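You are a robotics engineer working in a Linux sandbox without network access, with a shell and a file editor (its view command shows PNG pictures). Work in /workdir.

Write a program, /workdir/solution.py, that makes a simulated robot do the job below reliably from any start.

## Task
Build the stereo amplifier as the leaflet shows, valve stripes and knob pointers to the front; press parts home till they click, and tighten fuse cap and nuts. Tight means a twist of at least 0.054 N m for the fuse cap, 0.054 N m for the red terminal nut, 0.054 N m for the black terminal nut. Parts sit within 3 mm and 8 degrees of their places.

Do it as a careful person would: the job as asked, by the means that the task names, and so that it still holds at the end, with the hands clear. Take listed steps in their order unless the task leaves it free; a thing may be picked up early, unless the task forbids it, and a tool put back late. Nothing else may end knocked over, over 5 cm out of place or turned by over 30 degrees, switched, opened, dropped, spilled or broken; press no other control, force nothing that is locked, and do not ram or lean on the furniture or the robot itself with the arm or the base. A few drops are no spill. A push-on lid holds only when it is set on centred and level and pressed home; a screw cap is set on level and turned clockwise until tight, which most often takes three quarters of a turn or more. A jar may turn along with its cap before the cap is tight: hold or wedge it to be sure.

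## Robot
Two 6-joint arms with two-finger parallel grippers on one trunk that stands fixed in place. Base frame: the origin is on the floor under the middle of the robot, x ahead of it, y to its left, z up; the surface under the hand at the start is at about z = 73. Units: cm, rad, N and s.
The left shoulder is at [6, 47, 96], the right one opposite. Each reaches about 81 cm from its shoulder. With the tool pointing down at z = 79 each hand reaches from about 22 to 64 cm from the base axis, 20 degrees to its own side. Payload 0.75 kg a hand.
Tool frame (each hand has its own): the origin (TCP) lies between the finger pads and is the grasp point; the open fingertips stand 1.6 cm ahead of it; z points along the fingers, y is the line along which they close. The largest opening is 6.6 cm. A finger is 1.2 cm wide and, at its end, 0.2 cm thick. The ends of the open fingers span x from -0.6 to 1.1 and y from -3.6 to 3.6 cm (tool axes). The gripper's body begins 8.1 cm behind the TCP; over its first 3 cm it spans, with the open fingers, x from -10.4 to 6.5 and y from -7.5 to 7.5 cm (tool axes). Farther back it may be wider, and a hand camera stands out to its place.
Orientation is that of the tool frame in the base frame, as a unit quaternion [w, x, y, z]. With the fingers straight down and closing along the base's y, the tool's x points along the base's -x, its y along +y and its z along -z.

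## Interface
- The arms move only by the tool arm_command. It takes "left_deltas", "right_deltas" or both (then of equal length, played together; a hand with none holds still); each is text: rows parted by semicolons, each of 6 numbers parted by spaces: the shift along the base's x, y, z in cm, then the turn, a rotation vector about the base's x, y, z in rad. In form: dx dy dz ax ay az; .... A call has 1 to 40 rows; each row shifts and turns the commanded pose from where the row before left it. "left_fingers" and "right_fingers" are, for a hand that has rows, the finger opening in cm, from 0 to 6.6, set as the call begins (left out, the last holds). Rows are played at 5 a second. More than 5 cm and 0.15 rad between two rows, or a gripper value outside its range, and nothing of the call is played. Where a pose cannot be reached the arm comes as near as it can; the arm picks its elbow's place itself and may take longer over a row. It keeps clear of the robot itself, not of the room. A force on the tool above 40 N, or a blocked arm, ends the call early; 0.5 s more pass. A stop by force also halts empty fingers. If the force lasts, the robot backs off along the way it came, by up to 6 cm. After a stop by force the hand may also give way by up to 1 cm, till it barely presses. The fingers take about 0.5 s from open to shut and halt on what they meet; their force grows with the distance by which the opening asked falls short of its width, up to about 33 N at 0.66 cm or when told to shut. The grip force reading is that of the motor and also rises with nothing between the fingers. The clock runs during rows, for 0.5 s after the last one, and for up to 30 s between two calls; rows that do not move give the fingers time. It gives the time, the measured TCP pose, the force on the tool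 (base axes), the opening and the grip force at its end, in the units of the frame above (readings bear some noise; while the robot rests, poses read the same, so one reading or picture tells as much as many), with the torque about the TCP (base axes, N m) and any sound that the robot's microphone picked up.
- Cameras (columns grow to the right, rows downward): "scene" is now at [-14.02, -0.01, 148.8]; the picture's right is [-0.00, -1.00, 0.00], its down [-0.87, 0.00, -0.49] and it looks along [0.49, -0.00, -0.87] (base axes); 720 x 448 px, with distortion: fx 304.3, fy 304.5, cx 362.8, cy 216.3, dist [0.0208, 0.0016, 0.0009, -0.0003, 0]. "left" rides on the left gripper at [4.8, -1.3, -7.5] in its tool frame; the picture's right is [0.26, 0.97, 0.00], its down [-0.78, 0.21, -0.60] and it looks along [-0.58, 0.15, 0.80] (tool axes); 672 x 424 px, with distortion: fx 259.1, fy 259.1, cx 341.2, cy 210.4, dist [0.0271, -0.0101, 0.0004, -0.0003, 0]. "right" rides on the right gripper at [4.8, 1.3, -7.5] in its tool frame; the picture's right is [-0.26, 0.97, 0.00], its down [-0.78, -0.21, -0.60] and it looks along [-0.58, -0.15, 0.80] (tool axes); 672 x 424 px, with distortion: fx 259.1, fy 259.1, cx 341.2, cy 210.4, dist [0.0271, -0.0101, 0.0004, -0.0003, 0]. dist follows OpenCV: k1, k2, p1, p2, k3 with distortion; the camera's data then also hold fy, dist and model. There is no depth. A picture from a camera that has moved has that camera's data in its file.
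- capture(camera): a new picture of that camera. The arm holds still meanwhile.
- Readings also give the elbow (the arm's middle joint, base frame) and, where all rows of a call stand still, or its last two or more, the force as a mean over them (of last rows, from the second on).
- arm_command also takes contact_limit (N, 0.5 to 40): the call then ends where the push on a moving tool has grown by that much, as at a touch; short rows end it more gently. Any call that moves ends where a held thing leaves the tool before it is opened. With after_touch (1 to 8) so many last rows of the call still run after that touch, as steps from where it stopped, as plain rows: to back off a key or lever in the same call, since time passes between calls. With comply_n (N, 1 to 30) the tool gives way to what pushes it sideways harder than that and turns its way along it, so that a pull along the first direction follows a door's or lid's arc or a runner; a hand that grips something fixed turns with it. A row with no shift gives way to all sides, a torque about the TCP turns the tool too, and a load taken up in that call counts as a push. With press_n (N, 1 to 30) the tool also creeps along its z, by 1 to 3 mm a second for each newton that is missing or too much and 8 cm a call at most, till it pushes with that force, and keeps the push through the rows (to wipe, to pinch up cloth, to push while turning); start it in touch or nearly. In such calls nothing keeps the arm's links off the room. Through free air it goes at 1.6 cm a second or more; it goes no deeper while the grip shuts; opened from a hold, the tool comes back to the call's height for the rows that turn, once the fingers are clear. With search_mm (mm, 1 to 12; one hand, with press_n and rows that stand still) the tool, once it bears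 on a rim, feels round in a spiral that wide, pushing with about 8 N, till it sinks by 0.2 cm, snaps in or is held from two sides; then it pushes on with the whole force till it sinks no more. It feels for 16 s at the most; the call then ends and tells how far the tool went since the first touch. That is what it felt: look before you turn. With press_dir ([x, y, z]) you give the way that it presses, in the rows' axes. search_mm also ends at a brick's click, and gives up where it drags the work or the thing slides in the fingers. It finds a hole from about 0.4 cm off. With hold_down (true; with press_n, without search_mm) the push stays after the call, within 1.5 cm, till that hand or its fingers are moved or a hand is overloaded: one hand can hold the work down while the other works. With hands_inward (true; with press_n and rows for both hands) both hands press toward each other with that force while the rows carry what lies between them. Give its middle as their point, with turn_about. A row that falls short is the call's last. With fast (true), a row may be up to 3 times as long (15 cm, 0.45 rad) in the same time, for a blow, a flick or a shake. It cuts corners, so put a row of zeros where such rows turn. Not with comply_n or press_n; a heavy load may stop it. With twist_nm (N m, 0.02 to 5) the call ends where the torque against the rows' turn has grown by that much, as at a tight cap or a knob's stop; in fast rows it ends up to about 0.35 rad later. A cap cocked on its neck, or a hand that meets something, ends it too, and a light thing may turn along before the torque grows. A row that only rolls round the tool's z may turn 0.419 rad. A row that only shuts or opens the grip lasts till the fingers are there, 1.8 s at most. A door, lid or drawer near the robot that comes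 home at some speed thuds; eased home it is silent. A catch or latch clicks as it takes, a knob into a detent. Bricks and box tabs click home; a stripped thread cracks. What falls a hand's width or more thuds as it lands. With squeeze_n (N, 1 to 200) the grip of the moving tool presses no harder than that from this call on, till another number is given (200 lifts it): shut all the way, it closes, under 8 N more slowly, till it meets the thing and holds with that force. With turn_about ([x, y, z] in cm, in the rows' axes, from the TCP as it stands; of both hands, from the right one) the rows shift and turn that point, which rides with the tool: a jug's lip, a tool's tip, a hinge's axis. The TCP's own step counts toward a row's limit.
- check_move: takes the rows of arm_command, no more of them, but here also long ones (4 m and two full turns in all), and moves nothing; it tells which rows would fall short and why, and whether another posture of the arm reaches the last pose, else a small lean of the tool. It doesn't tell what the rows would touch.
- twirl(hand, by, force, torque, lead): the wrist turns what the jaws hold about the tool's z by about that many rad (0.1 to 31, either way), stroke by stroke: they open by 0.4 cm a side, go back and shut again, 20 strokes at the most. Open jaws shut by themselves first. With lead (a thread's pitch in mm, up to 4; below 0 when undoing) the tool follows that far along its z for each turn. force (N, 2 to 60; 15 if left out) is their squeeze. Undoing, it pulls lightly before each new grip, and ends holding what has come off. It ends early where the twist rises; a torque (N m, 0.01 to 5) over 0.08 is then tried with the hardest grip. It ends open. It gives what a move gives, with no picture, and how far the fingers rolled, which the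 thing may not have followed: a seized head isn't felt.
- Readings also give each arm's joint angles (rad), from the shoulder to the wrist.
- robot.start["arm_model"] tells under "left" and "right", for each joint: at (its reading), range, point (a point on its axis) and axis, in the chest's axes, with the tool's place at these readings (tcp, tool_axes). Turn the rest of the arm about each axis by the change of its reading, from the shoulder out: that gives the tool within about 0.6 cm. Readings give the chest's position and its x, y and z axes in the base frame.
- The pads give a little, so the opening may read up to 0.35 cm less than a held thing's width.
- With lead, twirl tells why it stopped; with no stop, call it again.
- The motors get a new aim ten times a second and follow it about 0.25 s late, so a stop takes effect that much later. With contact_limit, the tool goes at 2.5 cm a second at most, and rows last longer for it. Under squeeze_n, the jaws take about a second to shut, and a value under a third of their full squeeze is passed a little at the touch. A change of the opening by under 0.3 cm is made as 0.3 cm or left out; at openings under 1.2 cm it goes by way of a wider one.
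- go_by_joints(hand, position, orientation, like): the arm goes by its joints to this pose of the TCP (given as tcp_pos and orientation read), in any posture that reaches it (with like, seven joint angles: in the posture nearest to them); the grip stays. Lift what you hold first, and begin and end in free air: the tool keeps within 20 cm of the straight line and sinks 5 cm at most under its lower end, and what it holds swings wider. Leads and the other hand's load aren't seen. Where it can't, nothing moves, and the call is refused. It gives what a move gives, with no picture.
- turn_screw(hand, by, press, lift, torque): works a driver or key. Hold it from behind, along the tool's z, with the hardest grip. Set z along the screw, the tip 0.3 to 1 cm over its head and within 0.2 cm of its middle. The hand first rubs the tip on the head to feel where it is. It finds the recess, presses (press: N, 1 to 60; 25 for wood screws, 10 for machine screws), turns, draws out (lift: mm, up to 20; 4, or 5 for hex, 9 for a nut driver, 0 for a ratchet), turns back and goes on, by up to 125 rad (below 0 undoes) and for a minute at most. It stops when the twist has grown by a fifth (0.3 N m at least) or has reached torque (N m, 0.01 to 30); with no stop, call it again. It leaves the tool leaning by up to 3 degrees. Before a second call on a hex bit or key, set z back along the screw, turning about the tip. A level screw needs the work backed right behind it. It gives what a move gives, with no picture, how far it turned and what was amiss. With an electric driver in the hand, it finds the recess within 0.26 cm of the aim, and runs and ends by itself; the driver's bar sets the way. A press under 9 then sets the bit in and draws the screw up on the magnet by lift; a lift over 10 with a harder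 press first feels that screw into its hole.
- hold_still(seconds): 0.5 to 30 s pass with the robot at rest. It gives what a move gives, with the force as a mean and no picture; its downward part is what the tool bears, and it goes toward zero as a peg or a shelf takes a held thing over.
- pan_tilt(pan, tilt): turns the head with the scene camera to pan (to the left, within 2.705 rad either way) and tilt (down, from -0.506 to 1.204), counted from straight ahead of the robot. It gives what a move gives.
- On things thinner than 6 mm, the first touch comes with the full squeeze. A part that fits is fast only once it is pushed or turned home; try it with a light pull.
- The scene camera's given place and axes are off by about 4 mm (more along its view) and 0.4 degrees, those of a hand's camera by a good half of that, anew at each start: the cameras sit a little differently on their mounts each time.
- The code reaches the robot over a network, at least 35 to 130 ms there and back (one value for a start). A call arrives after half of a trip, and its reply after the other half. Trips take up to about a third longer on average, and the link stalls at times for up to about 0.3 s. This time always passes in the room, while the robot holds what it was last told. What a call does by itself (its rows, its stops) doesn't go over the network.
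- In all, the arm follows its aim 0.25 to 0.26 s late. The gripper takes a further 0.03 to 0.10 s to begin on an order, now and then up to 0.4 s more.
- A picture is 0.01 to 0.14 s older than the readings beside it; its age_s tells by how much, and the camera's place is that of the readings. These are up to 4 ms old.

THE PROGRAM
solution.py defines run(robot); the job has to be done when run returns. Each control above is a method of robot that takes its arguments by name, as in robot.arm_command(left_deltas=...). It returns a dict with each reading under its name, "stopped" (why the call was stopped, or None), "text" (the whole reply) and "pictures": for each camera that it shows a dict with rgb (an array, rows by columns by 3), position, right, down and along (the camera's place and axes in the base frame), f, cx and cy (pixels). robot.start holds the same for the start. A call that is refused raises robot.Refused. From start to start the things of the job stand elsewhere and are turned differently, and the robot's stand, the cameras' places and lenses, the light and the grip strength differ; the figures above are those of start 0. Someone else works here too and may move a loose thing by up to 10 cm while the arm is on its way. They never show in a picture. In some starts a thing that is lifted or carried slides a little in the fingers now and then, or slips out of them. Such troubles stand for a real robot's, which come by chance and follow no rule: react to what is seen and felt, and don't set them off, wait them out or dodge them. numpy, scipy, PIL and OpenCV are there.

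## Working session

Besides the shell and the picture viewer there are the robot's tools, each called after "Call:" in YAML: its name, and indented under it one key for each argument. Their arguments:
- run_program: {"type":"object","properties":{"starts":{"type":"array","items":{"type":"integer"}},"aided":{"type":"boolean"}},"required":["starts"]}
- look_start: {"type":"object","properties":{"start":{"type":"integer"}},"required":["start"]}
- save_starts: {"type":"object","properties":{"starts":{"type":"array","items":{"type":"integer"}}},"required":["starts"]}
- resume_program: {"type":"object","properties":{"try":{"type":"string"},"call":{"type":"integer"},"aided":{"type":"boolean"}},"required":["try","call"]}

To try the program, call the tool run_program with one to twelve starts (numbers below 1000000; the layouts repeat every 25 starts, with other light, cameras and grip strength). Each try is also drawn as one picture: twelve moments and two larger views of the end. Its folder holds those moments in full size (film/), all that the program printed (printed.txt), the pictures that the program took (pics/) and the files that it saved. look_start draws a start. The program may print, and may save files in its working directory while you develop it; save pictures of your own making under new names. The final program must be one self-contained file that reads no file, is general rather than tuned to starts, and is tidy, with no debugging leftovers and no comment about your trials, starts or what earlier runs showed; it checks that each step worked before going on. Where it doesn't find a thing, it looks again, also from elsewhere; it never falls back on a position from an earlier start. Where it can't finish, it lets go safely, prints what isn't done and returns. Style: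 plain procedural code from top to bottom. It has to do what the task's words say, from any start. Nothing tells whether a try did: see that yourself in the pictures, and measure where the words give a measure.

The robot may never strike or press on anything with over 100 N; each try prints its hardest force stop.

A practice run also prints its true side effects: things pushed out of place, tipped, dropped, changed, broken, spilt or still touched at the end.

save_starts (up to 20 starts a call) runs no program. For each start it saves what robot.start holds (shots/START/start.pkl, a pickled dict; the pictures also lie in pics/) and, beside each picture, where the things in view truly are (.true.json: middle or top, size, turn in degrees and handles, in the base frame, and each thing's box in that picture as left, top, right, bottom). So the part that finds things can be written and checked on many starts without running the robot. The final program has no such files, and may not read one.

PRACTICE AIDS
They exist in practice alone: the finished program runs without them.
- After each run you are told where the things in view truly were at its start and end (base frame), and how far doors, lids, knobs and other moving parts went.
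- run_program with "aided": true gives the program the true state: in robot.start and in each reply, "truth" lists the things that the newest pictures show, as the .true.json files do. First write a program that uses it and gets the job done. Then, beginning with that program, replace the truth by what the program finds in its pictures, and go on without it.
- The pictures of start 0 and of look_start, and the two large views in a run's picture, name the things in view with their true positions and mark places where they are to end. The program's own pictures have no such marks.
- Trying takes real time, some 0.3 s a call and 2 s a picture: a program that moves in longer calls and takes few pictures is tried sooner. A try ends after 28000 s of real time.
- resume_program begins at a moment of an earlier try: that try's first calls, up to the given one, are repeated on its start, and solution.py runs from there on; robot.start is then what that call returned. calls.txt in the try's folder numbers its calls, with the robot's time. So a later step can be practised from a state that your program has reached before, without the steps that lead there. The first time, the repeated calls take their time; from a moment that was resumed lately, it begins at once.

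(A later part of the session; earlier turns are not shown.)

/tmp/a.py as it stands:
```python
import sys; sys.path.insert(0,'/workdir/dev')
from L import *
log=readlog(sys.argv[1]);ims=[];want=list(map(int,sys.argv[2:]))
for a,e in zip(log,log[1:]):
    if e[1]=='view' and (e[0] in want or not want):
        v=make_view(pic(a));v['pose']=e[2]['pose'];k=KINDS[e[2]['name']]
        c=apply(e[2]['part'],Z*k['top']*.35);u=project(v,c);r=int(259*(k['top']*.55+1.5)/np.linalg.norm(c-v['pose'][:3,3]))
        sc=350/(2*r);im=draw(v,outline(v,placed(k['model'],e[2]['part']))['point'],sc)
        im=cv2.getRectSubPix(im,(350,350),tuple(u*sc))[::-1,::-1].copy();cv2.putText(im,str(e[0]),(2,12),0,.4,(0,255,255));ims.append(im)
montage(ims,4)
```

```bash
cd /workdir && tail -21 runs/009_start5/out.txt | cut -c1-120;  grep -v "^   \[[0-9]*\] \['stops so far: [0-9], the hardest at [0-9]* N'\]" runs/009_start18/out.txt | sed -n '/pick smooth/,$p' | grep -v -E "jump" | cut -c1-120 | head -28; python3 /tmp/a.py 009_start18 $(grep view runs/009_start18/out.txt | awk '{print $2}' | sed -n '13,14p;16,18p;21,22p;24,26p;29,30p')
```

```text
  301 down [ 3.6 -3.6 13.4] [ 0.2 -0.7 -0.6] [0.3, 0.1, 9.4] [0.26, 0.25, -0.03] 3.67
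  302 down [ 5.6 -5.7 13.1] [-0.4 -1.  -0.4] [3.5, -3.8, 14.3] [0.23, 0.21, 0.0] 3.67
  303 down [ 7.8 -8.1 12.6] [-0.9 -1.5 -0.4] [5.5, -6.7, 18.8] [0.29, 0.15, 0.0] 3.67
  304 down [ 8.6 -8.8 12.7] [-1.4 -1.8 -0.5] [6.2, -6.7, 21.0] [0.3, 0.1, -0.02] 3.67
  305 down [ 10.4 -10.8  12.2] [-1.9 -2.3 -0.5] [7.3, -8.4, 23.8] [0.32, 0.11, -0.02] 3.67
  306 down [ 12.1 -12.4  11.8] [-2.3 -2.7 -0.6] [7.3, -7.6, 25.0] [0.31, 0.12, -0.02] 3.67
  307 down [ 13.7 -14.3  11.3] [-2.7 -3.1 -0.6] [9.7, -9.6, 27.6] [0.31, 0.09, -0.05] 3.67
  308 down [ 15.  -15.8  10.7] [-3.1 -3.4 -0.6] [8.2, -9.5, 27.3] [0.26, 0.04, -0.02] 3.67
  309 down [ 16.8 -17.2  10.2] [-3.5 -3.8 -0.7] [8.1, -8.0, 27.9] [0.31, 0.05, -0.07] 3.67
  310 down [ 17.7 -18.5   9.5] [-3.9 -3.8 -0.6] [6.4, -6.8, 28.6] [0.29, 0.09, -0.01] 3.67
  view 311 right 0.23 rectifier valve [ 1.3 -1.4  6.6] -91.0 12 [80.1, 91.4]
  jump [-12.725  13.776  -9.08 ]
  view 322 right 0.23 rectifier valve [ 2.2 -6.7  1.8] -122.0 86 [78.2, 83.8]
pick output valve left 0 [ 0.01 -0.05 -0.02] [ 0.005 -0.019 -0.004] 2.74 33.0
  340 over [ 1.2 -1.3 21.2] [-2.3 -1.9 -0.4] [5.6, -4.8, 25.7] [0.09, 0.31, -0.02] 2.74
  view 341 left 0.62 output valve [-0.  10.4  6.2] -90.0 2 [80.6, 90.1]
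  view 342 right 0.52 output valve [-0.  10.4  6.2] -90.0 2 [80.6, 90.1]
  343 down [ 3.4 -1.6 20.7] [-2.5 -2.4 -0.4] [6.9, -5.4, 30.6] [0.2, 0.44, -0.01] 2.74
  view 344 right 0.51 output valve [ 0.1 10.4  6.2] -90.0 2 [80.6, 90.1]
  jump [-5.502  5.807 -8.631]
  view 350 right 0.48 output valve [-0.  10.5  5. ] -90.0 0 [79.5, 88.8]
pick smoothing capacitor left 15 [0.03 0.01 0.03] [ 0.004 -0.016 -0.005] 2.85 32.5
  120 over [ 0.1  0.3 15.3] [ 2.4  1.4 -0.5] [-9.6, 4.7, 0.1] [-0.03, -0.19, 0.06] 2.85
  view 121 left 0.68 smoothing capacitor [7.1 7.  4.4] 0.0 3 [80.6, 86.6]
  view 122 right 0.56 smoothing capacitor [7.1 7.  4.4] 0.0 3 [80.6, 86.6]
  123 press4 [-0.  -0.5  1.8] [ 2.2  1.7 -0.6] [-1.8, 1.9, 6.7] [0.17, 0.42, -0.07] 2.85
  124 press10 [ 0.1 -0.6  1.4] [ 2.1  1.6 -0.6] [-4.2, 3.8, 12.0] [0.19, 0.43, -0.1] 2.85
  125 press18 [ 0.8 -1.4  1. ] [ 1.8  1.4 -0.7] [-8.1, 7.7, 18.9] [0.31, 0.7, -0.18] 2.85
  126 press28 [-0.  -5.  -6.8] [ 1.   1.2 -0.5] [-14.0, 8.8, 27.3] [0.29, 0.74, -0.16] 2.85
  view 127 right 0.53 smoothing capacitor [7.1 6.8 3. ] -1.0 4 [79.2, 85.2]
  view 130 right 0.57 smoothing capacitor [7.1 7.  3. ] -1.0 0 [79.3, 85.1]
pick small driver valve right -35 [ 0.01 -0.01 -0.08] [ 0.003 -0.021  0.001] 1.93 31.9
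  147 over [-0.1 -0.4  9.3] [-2.3 -0.   0.6] [5.6, 10.1, 0.1] [-0.07, 0.1, -0.01] 1.93
  view 148 right 0.64 small driver valve [-2.6  5.3  4. ] -91.0 1 [80.3, 86.0]
  view 149 left 0.60 small driver valve [-2.6  5.3  4. ] -91.0 1 [80.3, 86.0]
  150 press4 [1.4 1.  7.1] [-1.6 -0.4  0.3] [4.7, 10.0, 6.7] [-0.25, 0.05, 0.04] 1.9
  151 press10 [2.7 3.9 7.2] [-0.6 -0.7  0.1] [1.1, 1.3, 11.5] [-0.47, 0.22, 0.03] 1.9
  152 press18 [ 4.7 11.7  2.2] [ 1.6 -1.7  0.1] [1.8, 2.1, 16.1] [-0.39, 0.19, 0.06] 1.9
  153 press28 [ 8.9 24.8 -2.7] [ 4.9 -3.  -0.3] [-3.8, -3.6, 25.9] [-0.26, 0.2, 0.02] 1.9
  view 154 left 0.57 small driver valve [-2.2  6.8  3.3] -87.0 36 [79.4, 85.5]
  view 157 left 0.55 small driver valve [-2.1  8.7  1. ] 23.0 90 [78.9, 81.5]
pick output valve left -15 [0.03 0.02 0.04] [ 0.014 -0.03   0.003] 2.85 32.2
  174 over [ 0.2 -0.6 17.4] [ 2.8  0.1 -0.5] [2.8, -6.8, 0.8] [0.12, 0.06, 0.01] 2.85
  view 175 left 0.63 output valve [  0.1 -10.7   6.5] -90.0 3 [80.9, 90.5]
  view 176 right 0.70 output valve [  0.1 -10.7   6.5] -90.0 3 [80.9, 90.5]
  177 press4 [ 1.4 -1.7  3.2] [ 1.8 -0.3 -0.3] [1.7, -1.5, 16.4] [0.48, 0.31, 0.09] 2.83
  178 press10 [ 1.5 -1.7  3.1] [ 1.8 -0.3 -0.2] [-0.6, 0.7, 11.6] [0.21, 0.22, 0.12] 2.83
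  179 press18 [ 2.7 -2.1  2.9] [ 1.4 -0.5 -0. ] [-2.3, 4.1, 19.7] [0.43, 0.3, 0.18] 2.83
  180 press28 [ 4.9 -4.8  0.2] [ 0.6 -1.5 -0.9] [-9.4, 14.7, 26.8] [0.48, 0.3, -0.02] 2.8
```

View /tmp/m.png

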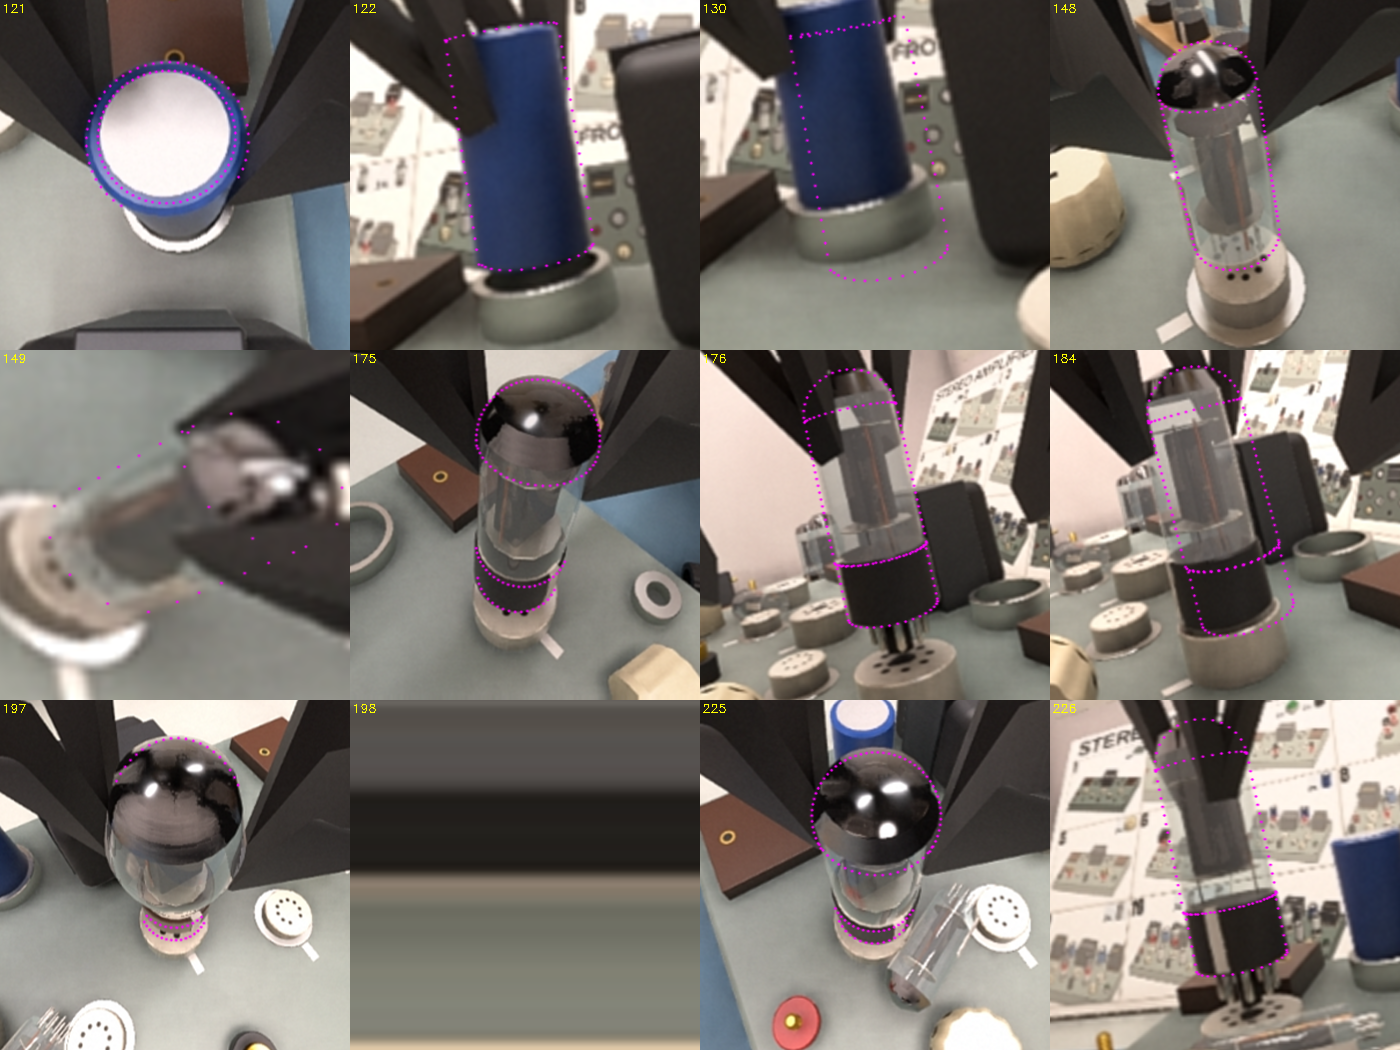

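```bash
cd /workdir && ls && wc -l src/*.py dev/*.py
```

```text
dev
mont.py
pics
runs
shots
solution.py
src
start0
tab.py
    7 src/00_head.py
  108 src/10_geometry.py
   56 src/20_camera.py
  220 src/30_solids.py
   59 src/40_bench.py
   91 src/42_parts.py
   48 src/45_gripper.py
  136 src/50_arms.py
   96 src/52_paths.py
  140 src/55_locate.py
  105 src/60_plan.py
   48 dev/L.py
   13 dev/arm.py
   34 dev/arm2.py
   28 dev/ba.py
   80 dev/ch.py
   24 dev/crops.py
   18 dev/crops2.py
   36 dev/e.py
   33 dev/kin0.py
   10 dev/kin1.py
    9 dev/kin2.py
   22 dev/old.py
   31 dev/plant.py
   35 dev/t.py
   23 dev/x.py
 1510 total
```

```bash
cd /workdir && cat src/00_head.py src/10_geometry.py src/20_camera.py src/30_solids.py
```

```text
import itertools
import math

import cv2
import numpy as np
from scipy import ndimage
from scipy.spatial.transform import Rotation
# ---------------------------------------------------------------------------
# Frames and arm kinematics. A pose is a 4 x 4 matrix; lengths are in cm.
# ---------------------------------------------------------------------------

X, Y, Z = np.eye(3)
SIDE = {"left": 1, "right": -1}
OTHER = {"left": "right", "right": "left"}
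UPPER_ARM = np.array([5.955, 0.0, 30.0])
FOREARM = 30.0
WRIST_TO_TCP = 20.0
FLANGE_TO_TOOL = np.array([[0.0, 0, 1], [0, 1, 0], [-1, 0, 0]])
DOWN = np.diag([-1.0, 1, -1])
JOINT_LOW = np.array([-3.05, -1.81, 0.33, -3.05, 0.2, -3.05])
JOINT_HIGH = np.array([3.05, 1.22, 3.10, 3.05, 2.19, 3.05])


def unit(v):
    return v / (np.linalg.norm(v, axis=-1, keepdims=True) + 1e-12)


def wrap(angle):
    return (angle + np.pi) % (2 * np.pi) - np.pi


def rot(vector):
    return cv2.Rodrigues(np.asarray(vector, float))[0]


def rotvec(matrix):
    return Rotation.from_matrix(matrix[:3, :3]).as_rotvec()


def frame(position=(0, 0, 0), turn=None):
    pose = np.eye(4)
    pose[:3, 3] = position
    if turn is not None:
        pose[:3, :3] = turn
    return pose


def turned(angle, axis):
    return frame(turn=rot(angle * axis))


def inverse(pose):
    return frame(-pose[:3, :3].T @ pose[:3, 3], pose[:3, :3].T)


def apply(pose, points):
    return np.asarray(points) @ pose[:3, :3].T + pose[:3, 3]


def shifted(pose, shift):
    return frame(pose[:3, 3] + shift, pose[:3, :3])


def nudged(pose, step):
    """The pose shifted by step[:3] and turned about its own origin by step[3:]."""
    return frame(pose[:3, 3] + step[:3], rot(step[3:]) @ pose[:3, :3])


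def difference(goal, pose):
    """The step that nudges pose to goal."""
    return np.r_[goal[:3, 3] - pose[:3, 3], rotvec(goal[:3, :3] @ pose[:3, :3].T)]


def shoulder(hand):
    return np.array([6.0, 47.0 * SIDE[hand], 96.0])


def arm_chain(hand, q):
    """Tool pose, and a point and the direction of each joint's axis."""
    side = SIDE[hand]
    upper = rot(-side * q[0] * Z) @ rot(q[1] * Y)
    lower = upper @ rot((q[2] - np.pi / 2) * Y)
    rolled = lower @ rot(-side * q[3] * X)
    flange = rolled @ rot(q[4] * Y) @ rot(-side * q[5] * X)
    base = shoulder(hand)
    elbow = base + upper @ UPPER_ARM
    wrist = elbow + FOREARM * lower[:, 0]
    tool = frame(wrist + WRIST_TO_TCP * flange[:, 0], flange @ FLANGE_TO_TOOL)
    points = np.array([base, base, elbow, wrist, wrist, wrist])
    axes = np.array([-side * Z, upper[:, 1], upper[:, 1], -side * lower[:, 0],
                     rolled[:, 1], -side * flange[:, 0]])
    return tool, points, axes


def tool_pose(hand, q):
    return arm_chain(hand, q)[0]


def inverse_kinematics(hand, poses, offsets, margin):
    """For each pose, the joint angles less their offsets; NaN where they are not well inside their ranges."""
    side, upper = SIDE[hand], math.hypot(*UPPER_ARM)
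    x, y, z = np.moveaxis(poses[..., :3, 3] - WRIST_TO_TCP * poses[..., :3, 2] - shoulder(hand), -1, 0)
    out, heading = np.hypot(x, y), np.arctan2(y, x)
    reach = np.hypot(out, z)
    lift = np.arctan2(z, out) + np.arccos(
        np.clip((upper ** 2 + reach ** 2 - FOREARM ** 2) / (2 * upper * reach), -1, 1))
    dip = np.arctan2(upper * np.sin(lift) - z, out - upper * np.cos(lift))
    lean = math.atan2(UPPER_ARM[2], UPPER_ARM[0]) - lift
    a, b, c = np.moveaxis(poses[..., :3, :3] @ FLANGE_TO_TOOL.T, (-2, -1), (0, 1))
    a, b = np.cos(heading) * a + np.sin(heading) * b, np.cos(heading) * b - np.sin(heading) * a
    a, c = np.cos(dip) * a - np.sin(dip) * c, np.cos(dip) * c + np.sin(dip) * a
    q = np.stack([-side * heading, lean, dip - lean + np.pi / 2, -side * np.arctan2(b[0], -c[0]),
                  np.arccos(np.clip(a[0], -1, 1)), -side * np.arctan2(a[1], a[2])], -1) - offsets
    fine = np.all((q > JOINT_LOW + margin) & (q < JOINT_HIGH - margin), -1) & (reach > 19) & (out > 14)
    return np.where(fine[..., None], q, np.nan)
# ---------------------------------------------------------------------------
# Cameras. A view is a dict with an undistorted image, its lens and its pose.
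# ---------------------------------------------------------------------------

def stated_camera_pose(picture):
    u, _, v = np.linalg.svd(np.column_stack([picture[k] for k in ("right", "down", "along")]))
    return frame(picture["position"], u @ v)


def make_view(picture):
    lens = np.array([[picture["f"], 0, picture["cx"] - 0.5],
                     [0, picture.get("fy", picture["f"]), picture["cy"] - 0.5], [0, 0, 1.0]])
    rgb = np.asarray(picture["rgb"], np.float32)
    size = rgb.shape[1::-1]
    map_x, map_y = cv2.initUndistortRectifyMap(
        lens, np.asarray(picture.get("dist", np.zeros(5)), float), None, lens, size, cv2.CV_32FC1)
    image = cv2.remap(rgb, map_x, map_y, cv2.INTER_CUBIC, borderMode=cv2.BORDER_REPLICATE)
    return {"image": image.clip(0, 255), "f": lens.diagonal()[:2], "centre": lens[:2, 2],
            "size": np.array(size), "pose": stated_camera_pose(picture),
            "free": np.ones(image.shape[:2], bool)}


def project(view, points):
    """Pixels of points; those behind the camera land far outside the picture."""
    local = (np.asarray(points) - view["pose"][:3, 3]) @ view["pose"][:3, :3]
    depth = local[..., 2:]
    pixels = local[..., :2] / np.maximum(depth, 0.3) * view["f"] + view["centre"]
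    return np.where(depth > 0.3, pixels, -1e4)


def rays(view, pixels):
    flat = (np.asarray(pixels, float) - view["centre"]) / view["f"]
    return np.concatenate([flat, np.ones_like(flat[..., :1])], -1) @ view["pose"][:3, :3].T


def on_level(view, pixels, height):
    """Where the lines of sight through pixels meet a level plane."""
    ways, eye = rays(view, pixels), view["pose"][:3, 3]
    return eye + ways * (height - eye[2]) / np.minimum(ways[..., 2:], -1e-3)


def sample(image, pixels):
    """Image values at a list or a grid of pixels."""
    grid = np.asarray(pixels, np.float32)
    if grid.size == 0:
        return np.zeros(grid.shape[:-1] + image.shape[2:], image.dtype)
    values = cv2.remap(image, grid.reshape(len(grid), -1, 2), None, cv2.INTER_LINEAR,
                       borderMode=cv2.BORDER_REPLICATE)
    return values.reshape(grid.shape[:-1] + image.shape[2:])


def in_sight(view, pixels, border=3):
    """Which pixels lie in the picture and are not behind the robot."""
    inside = np.all((pixels >= border) & (pixels <= view["size"] - 1 - border), -1)
    index = np.rint(pixels).astype(int) * inside[..., None]
    return inside & view["free"][index[..., 1], index[..., 0]]
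# ---------------------------------------------------------------------------
# Models made of boxes, cylinders and balls: ray casting, outlines, distances.
# ---------------------------------------------------------------------------

BOX, CYLINDER, BALL = 0, 1, 2
SHINY = (-1, -1, -1)


def solid(form, centre, half, colour, fillet=0.0, weight=1.0):
    """A model of one solid; weight says how far its edges are to be trusted in pictures."""
    return {"form": np.array([form]), "centre": np.array([centre], float), "turn": np.eye(3)[None],
            "half": np.array([half], float), "colour": np.array([colour], float),
            "fillet": np.array([fillet], float), "weight": np.array([weight], float)}


def box(x, y, low, high, depth, width, colour, **more):
    return solid(BOX, (x, y, (low + high) / 2), (depth / 2, width / 2, (high - low) / 2), colour, **more)


def cylinder(x, y, low, high, radius, colour, **more):
    return solid(CYLINDER, (x, y, (low + high) / 2), (radius, radius, (high - low) / 2), colour, **more)


def ball(height, radius, rise, colour, **more):
    return solid(BALL, (0, 0, height), (radius, radius, rise), colour, **more)


def joined(models):
    return {key: np.concatenate([m[key] for m in models]) for key in models[0]}


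def chosen(table, which):
    return {key: value[which] for key, value in table.items()}


def placed(model, pose):
    return dict(model, centre=apply(pose, model["centre"]), turn=pose[:3, :3] @ model["turn"])


def room(model, balls, enough):
    """How far balls (x, y, z, radius) are from a model; distances beyond enough are not told apart."""
    points, radius = balls[..., :3].reshape(-1, 3), balls[..., 3].ravel()
    low, high = points.T - radius - enough, points.T + radius + enough
    spread = np.einsum("nij,nj->ni", np.abs(model["turn"]), model["half"])
    start, end = model["centre"] - spread, model["centre"] + spread
    least = np.full(len(points), float(enough))
    for i in np.nonzero(np.all((end > low.min(1, initial=1e4)) & (start < high.max(1, initial=-1e4)), 1)
                        & (model["half"][:, 2] > 0.08))[0]:
        near = np.nonzero((low[2] < end[i, 2]) & (low[1] < end[i, 1]) & (high[1] > start[i, 1])
                          & (low[0] < end[i, 0]) & (high[0] > start[i, 0]))[0]
        local = np.abs((points[near] - model["centre"][i]) @ model["turn"][i])
        beyond = local - model["half"][i]
        if model["form"][i] == CYLINDER:
            beyond = np.column_stack([np.hypot(*local.T[:2]) - model["half"][i, 0], beyond[:, 2]])
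        elif model["form"][i] == BALL:
            size = np.linalg.norm(local, axis=1) + 1e-9
            beyond = (size - 1 / np.linalg.norm((local + 1e-9) / size[:, None] / model["half"][i], axis=1))[:, None]
        distance = np.linalg.norm(beyond.clip(0), axis=1) + beyond.max(1).clip(None, 0)
        least[near] = np.minimum(least[near], distance - radius[near])
    return least.reshape(balls.shape[:-1])


def cast(model, eye, ways):
    """For rays from the eye: the first solid hit (-1 for none), how far it is, and its normal."""
    ways = unit(ways)
    offset = model["centre"] - eye
    near = np.sum(offset ** 2, 1) - np.sum(model["half"] ** 2, 1)
    ray, index = np.nonzero(ways @ offset.T > np.where(near > 0, np.sqrt(np.abs(near)), -np.inf))
    form, half = model["form"][index], model["half"][index]
    start = np.einsum("nij,ni->nj", model["turn"], -offset)[index] / half
    way = np.einsum("nij,ni->nj", model["turn"][index], ways[ray]) / half + 1e-12
    curved = np.column_stack([form != BOX, form != BOX, form == BALL])
    a = np.sum(way * way * curved, 1) + 1e-18
    b = np.sum(start * way * curved, 1)
    square = b * b - a * (np.sum(start * start * curved, 1) - 1)
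    root = np.sqrt(np.maximum(square, 0))
    enters = np.column_stack([(-np.sign(way) - start) / way, (-b - root) / a])
    leave = np.minimum(((np.sign(way) - start) / way).min(1), (root - b) / a)
    enter = enters.max(1)
    hits = np.nonzero((enter < leave) & (enter > 0))[0]
    hits = hits[np.argsort(enter[hits])]
    hits = hits[np.unique(ray[hits], return_index=True)[1]]
    face = enters[hits].argmax(1)[:, None]
    spot = start[hits] + way[hits] * enter[hits, None]
    local = spot / half[hits] * np.where(face == 3, curved[hits], face == np.arange(3))
    first, depth, normal = np.full(len(ways), -1), np.full(len(ways), 1e4), np.zeros_like(ways)
    first[ray[hits]], depth[ray[hits]] = index[hits], enter[hits]
    normal[ray[hits]] = unit(np.einsum("nij,nj->ni", model["turn"][index[hits]], local))
    return first, depth, normal


def shaded(model, first, normal):
    """Expected colours at ray hits; negative where the colour can't be foreseen."""
    colour = np.where(first[:, None] < 0, -1.0, model["colour"][first])
    return colour * (0.55 + 0.45 * normal[:, 2:].clip(0, 1))


def solid_edges(form, half, eye, spacing):
    """Points and tangents along the edges of a solid, in its frame scaled to size 1."""
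    def steps(length, least=1):
        count = int(min(max(length / spacing, least), 70))
        return (np.arange(count)[:, None] + 0.5) / count

    pieces = []
    if form == BOX:
        for k in range(3):
            along, u, v = np.roll(np.eye(3), -k, 0)
            line = (2 * steps(2 * half[k]) - 1) * along * 0.92
            if half[k] > 0.05:
                pieces += [(line + i * u + j * v, along) for i in (-1, 1) for j in (-1, 1)]
    else:
        angle = 2 * np.pi * steps(2 * np.pi * half[0], 8)
        ring = np.cos(angle) * X + np.sin(angle) * Y
        around = np.cos(angle) * Y - np.sin(angle) * X
        far = math.hypot(*eye[:2]) if form == CYLINDER else math.hypot(*eye)
        if form == CYLINDER:
            pieces += [(ring + Z, around), (ring - Z, around)]
            if far > 1.01 and half[2] > 0.05:
                line = (2 * steps(2 * half[2]) - 1) * Z * 0.92
                for sign in (-1, 1):
                    bearing = math.atan2(eye[1], eye[0]) + sign * math.acos(1 / far)
                    pieces.append((line + (math.cos(bearing), math.sin(bearing), 0), Z))
        else:
            facing = pointing(eye).T
            pieces.append((eye / far ** 2 + math.sqrt(abs(1 - far ** -2)) * ring @ facing, around @ facing))
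    points = np.vstack([p for p, _ in pieces])
    tangents = np.vstack([np.broadcast_to(t, p.shape) for p, t in pieces])
    keep = (points[:, 2] > -0.99) | (half[2] > 0.02)
    return points[keep], tangents[keep]


def pointing(way):
    """A turn that takes the z axis to the given direction."""
    way = unit(way)
    across = unit(np.cross(Y if abs(way[1]) < 0.9 else X, way))
    return np.column_stack([across, np.cross(way, across), way])


def outline(view, model, others=None, gap=4.0):
    """The edge points of a model that a view shows, with the colours on both their sides."""
    eye = view["pose"][:3, 3]
    away = np.linalg.norm(model["centre"] - eye, axis=1)
    ahead = (model["centre"] - eye) @ view["pose"][:3, 2] + np.linalg.norm(model["half"], axis=1)
    points, tangents, index = [np.zeros((0, 3))], [np.zeros((0, 3))], [np.zeros(0, int)]
    for i in np.nonzero((model["weight"] > 0) & (ahead > 0.5 * away))[0]:
        centre, turn, half = model["centre"][i], model["turn"][i], model["half"][i]
        p, t = solid_edges(model["form"][i], half, (eye - centre) @ turn / half, gap * away[i] / view["f"][0])
        points.append(centre + (p * half) @ turn.T)
        tangents.append(unit((t * half) @ turn.T))
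        index.append(np.full(len(p), i))
    edges = {"point": np.vstack(points), "tangent": np.vstack(tangents), "solid": np.concatenate(index)}
    edges = chosen(edges, in_sight(view, project(view, edges["point"])))
    pixels = project(view, edges["point"])
    edges["normal"] = unit(project(view, edges["point"] + 0.01 * edges["tangent"]) - pixels)[:, ::-1] * (1, -1)
    scene = model if others is None else joined([model, others])
    probes = np.vstack([pixels + k * edges["normal"] for k in (-0.6, 0.6, -2.2, 2.2)])
    first, depth, normal = cast(scene, eye, rays(view, probes))
    colour = shaded(scene, first, normal).reshape(4, -1, 3)
    first, depth, normal = first.reshape(4, -1), depth.reshape(4, -1), normal.reshape(4, -1, 3)
    own = first[:2] == edges["solid"]
    crease = np.sum(normal[0] * normal[1], 1) < 0.5
    reach = np.linalg.norm(edges["point"] - eye, axis=1)
    plain = np.all(colour[:2, :, 0] >= 0, 0)
    edges["contrast"] = (colour[1] - colour[0]) * plain[:, None]
    crowded = np.linalg.norm(colour[2:] - colour[:2], axis=2).max(0) > 12
    edges["weight"] = model["weight"][edges["solid"]] * np.where(crowded, 0.25, 1.0)
    edges["outer"] = np.any((first[:2] < 0) | (first[:2] >= len(model["form"])), 0)
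    edges["inward"] = np.where(own[1], 1.0, -1.0)
    fillet = model["fillet"][edges["solid"]]
    inward = unit(np.cross(edges["tangent"], edges["point"] - eye))
    inward *= np.sign(np.sum(inward * (model["centre"][edges["solid"]] - edges["point"]), 1))[:, None]
    local = np.abs(np.einsum("nij,ni->nj", model["turn"][edges["solid"]], inward))
    cut = np.where(model["form"][edges["solid"]] == BOX, local.sum(1), np.hypot(*local.T[:2]) + local[:, 2]) - 1
    edges["point"] = edges["point"] + inward * (fillet * cut)[:, None]
    shown = ((own[0] != own[1]) | (own[0] & crease & (fillet == 0))) & (depth[:2].min(0) > 0.975 * reach - 0.1)
    return chosen(edges, shown & (~plain | (np.linalg.norm(edges["contrast"], axis=1) > 15)))


def edge_strength(view, edges, offsets):
    """How strongly the picture changes as expected, at offsets across each edge point."""
    normal = edges["normal"][:, None]
    line = project(view, edges["point"])[:, None] + offsets[:, None] * normal
    along = normal[..., ::-1] * (1, -1)
    change = sum(sample(view["image"], line + k * along + 0.7 * normal)
                 - sample(view["image"], line + k * along - 0.7 * normal) for k in (-1, 0, 1)) / 3
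    expected = unit(edges["contrast"])[:, None]
    size = np.linalg.norm(change, axis=2)
    agreeing = np.sum(change * expected, 2).clip(0) ** 2 / (size + 1e-6)
    strength = np.where(np.any(expected != 0, 2), agreeing, size)
    return strength * in_sight(view, line, 2)


def find_edges(view, edges, span):
    """Adds to each edge point the pixel where the picture has that edge; drops the faint ones."""
    offsets = np.linspace(-span, span, 2 * int(min(2 * span, 16)) + 1)
    strength = edge_strength(view, edges, offsets)
    inner = strength[:, 1:-1]
    peaks = inner * (inner >= strength[:, :-2]) * (inner > strength[:, 2:])
    peaks *= (strength[:, :-2] > 0) & (strength[:, 2:] > 0)
    best = np.argmax(peaks * (1 - 0.6 * (offsets[1:-1] / span) ** 2), 1)
    rows = np.arange(len(best))
    before, peak, after = strength[rows, best], peaks[rows, best], strength[rows, best + 2]
    fine = (0.5 * (after - before) / np.maximum(2 * peak - before - after, 1e-6)).clip(-0.5, 0.5)
    shift = offsets[best + 1] + fine * (offsets[1] - offsets[0])
    found = dict(edges, pixel=project(view, edges["point"]) + shift[:, None] * edges["normal"],
                 weight=edges["weight"] * peak ** 2 / (peak ** 2 + 15 ** 2))
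    return chosen(found, peak > 5)


def edge_errors(view, edges):
    """Misses across the found edges in pixels, and how moving each point would close them."""
    turn, eye = view["pose"][:3, :3], view["pose"][:3, 3]
    local = (edges["point"] - eye) @ turn
    across = edges["normal"] * view["f"] / local[:, 2:]
    slope = np.column_stack([across, -np.sum(across * local[:, :2], 1) / local[:, 2]]) @ turn.T
    return np.sum((edges["pixel"] - project(view, edges["point"])) * edges["normal"], 1), slope


def trust(miss, scale):
    return 1 / (1 + (miss / scale) ** 2) ** 2
```

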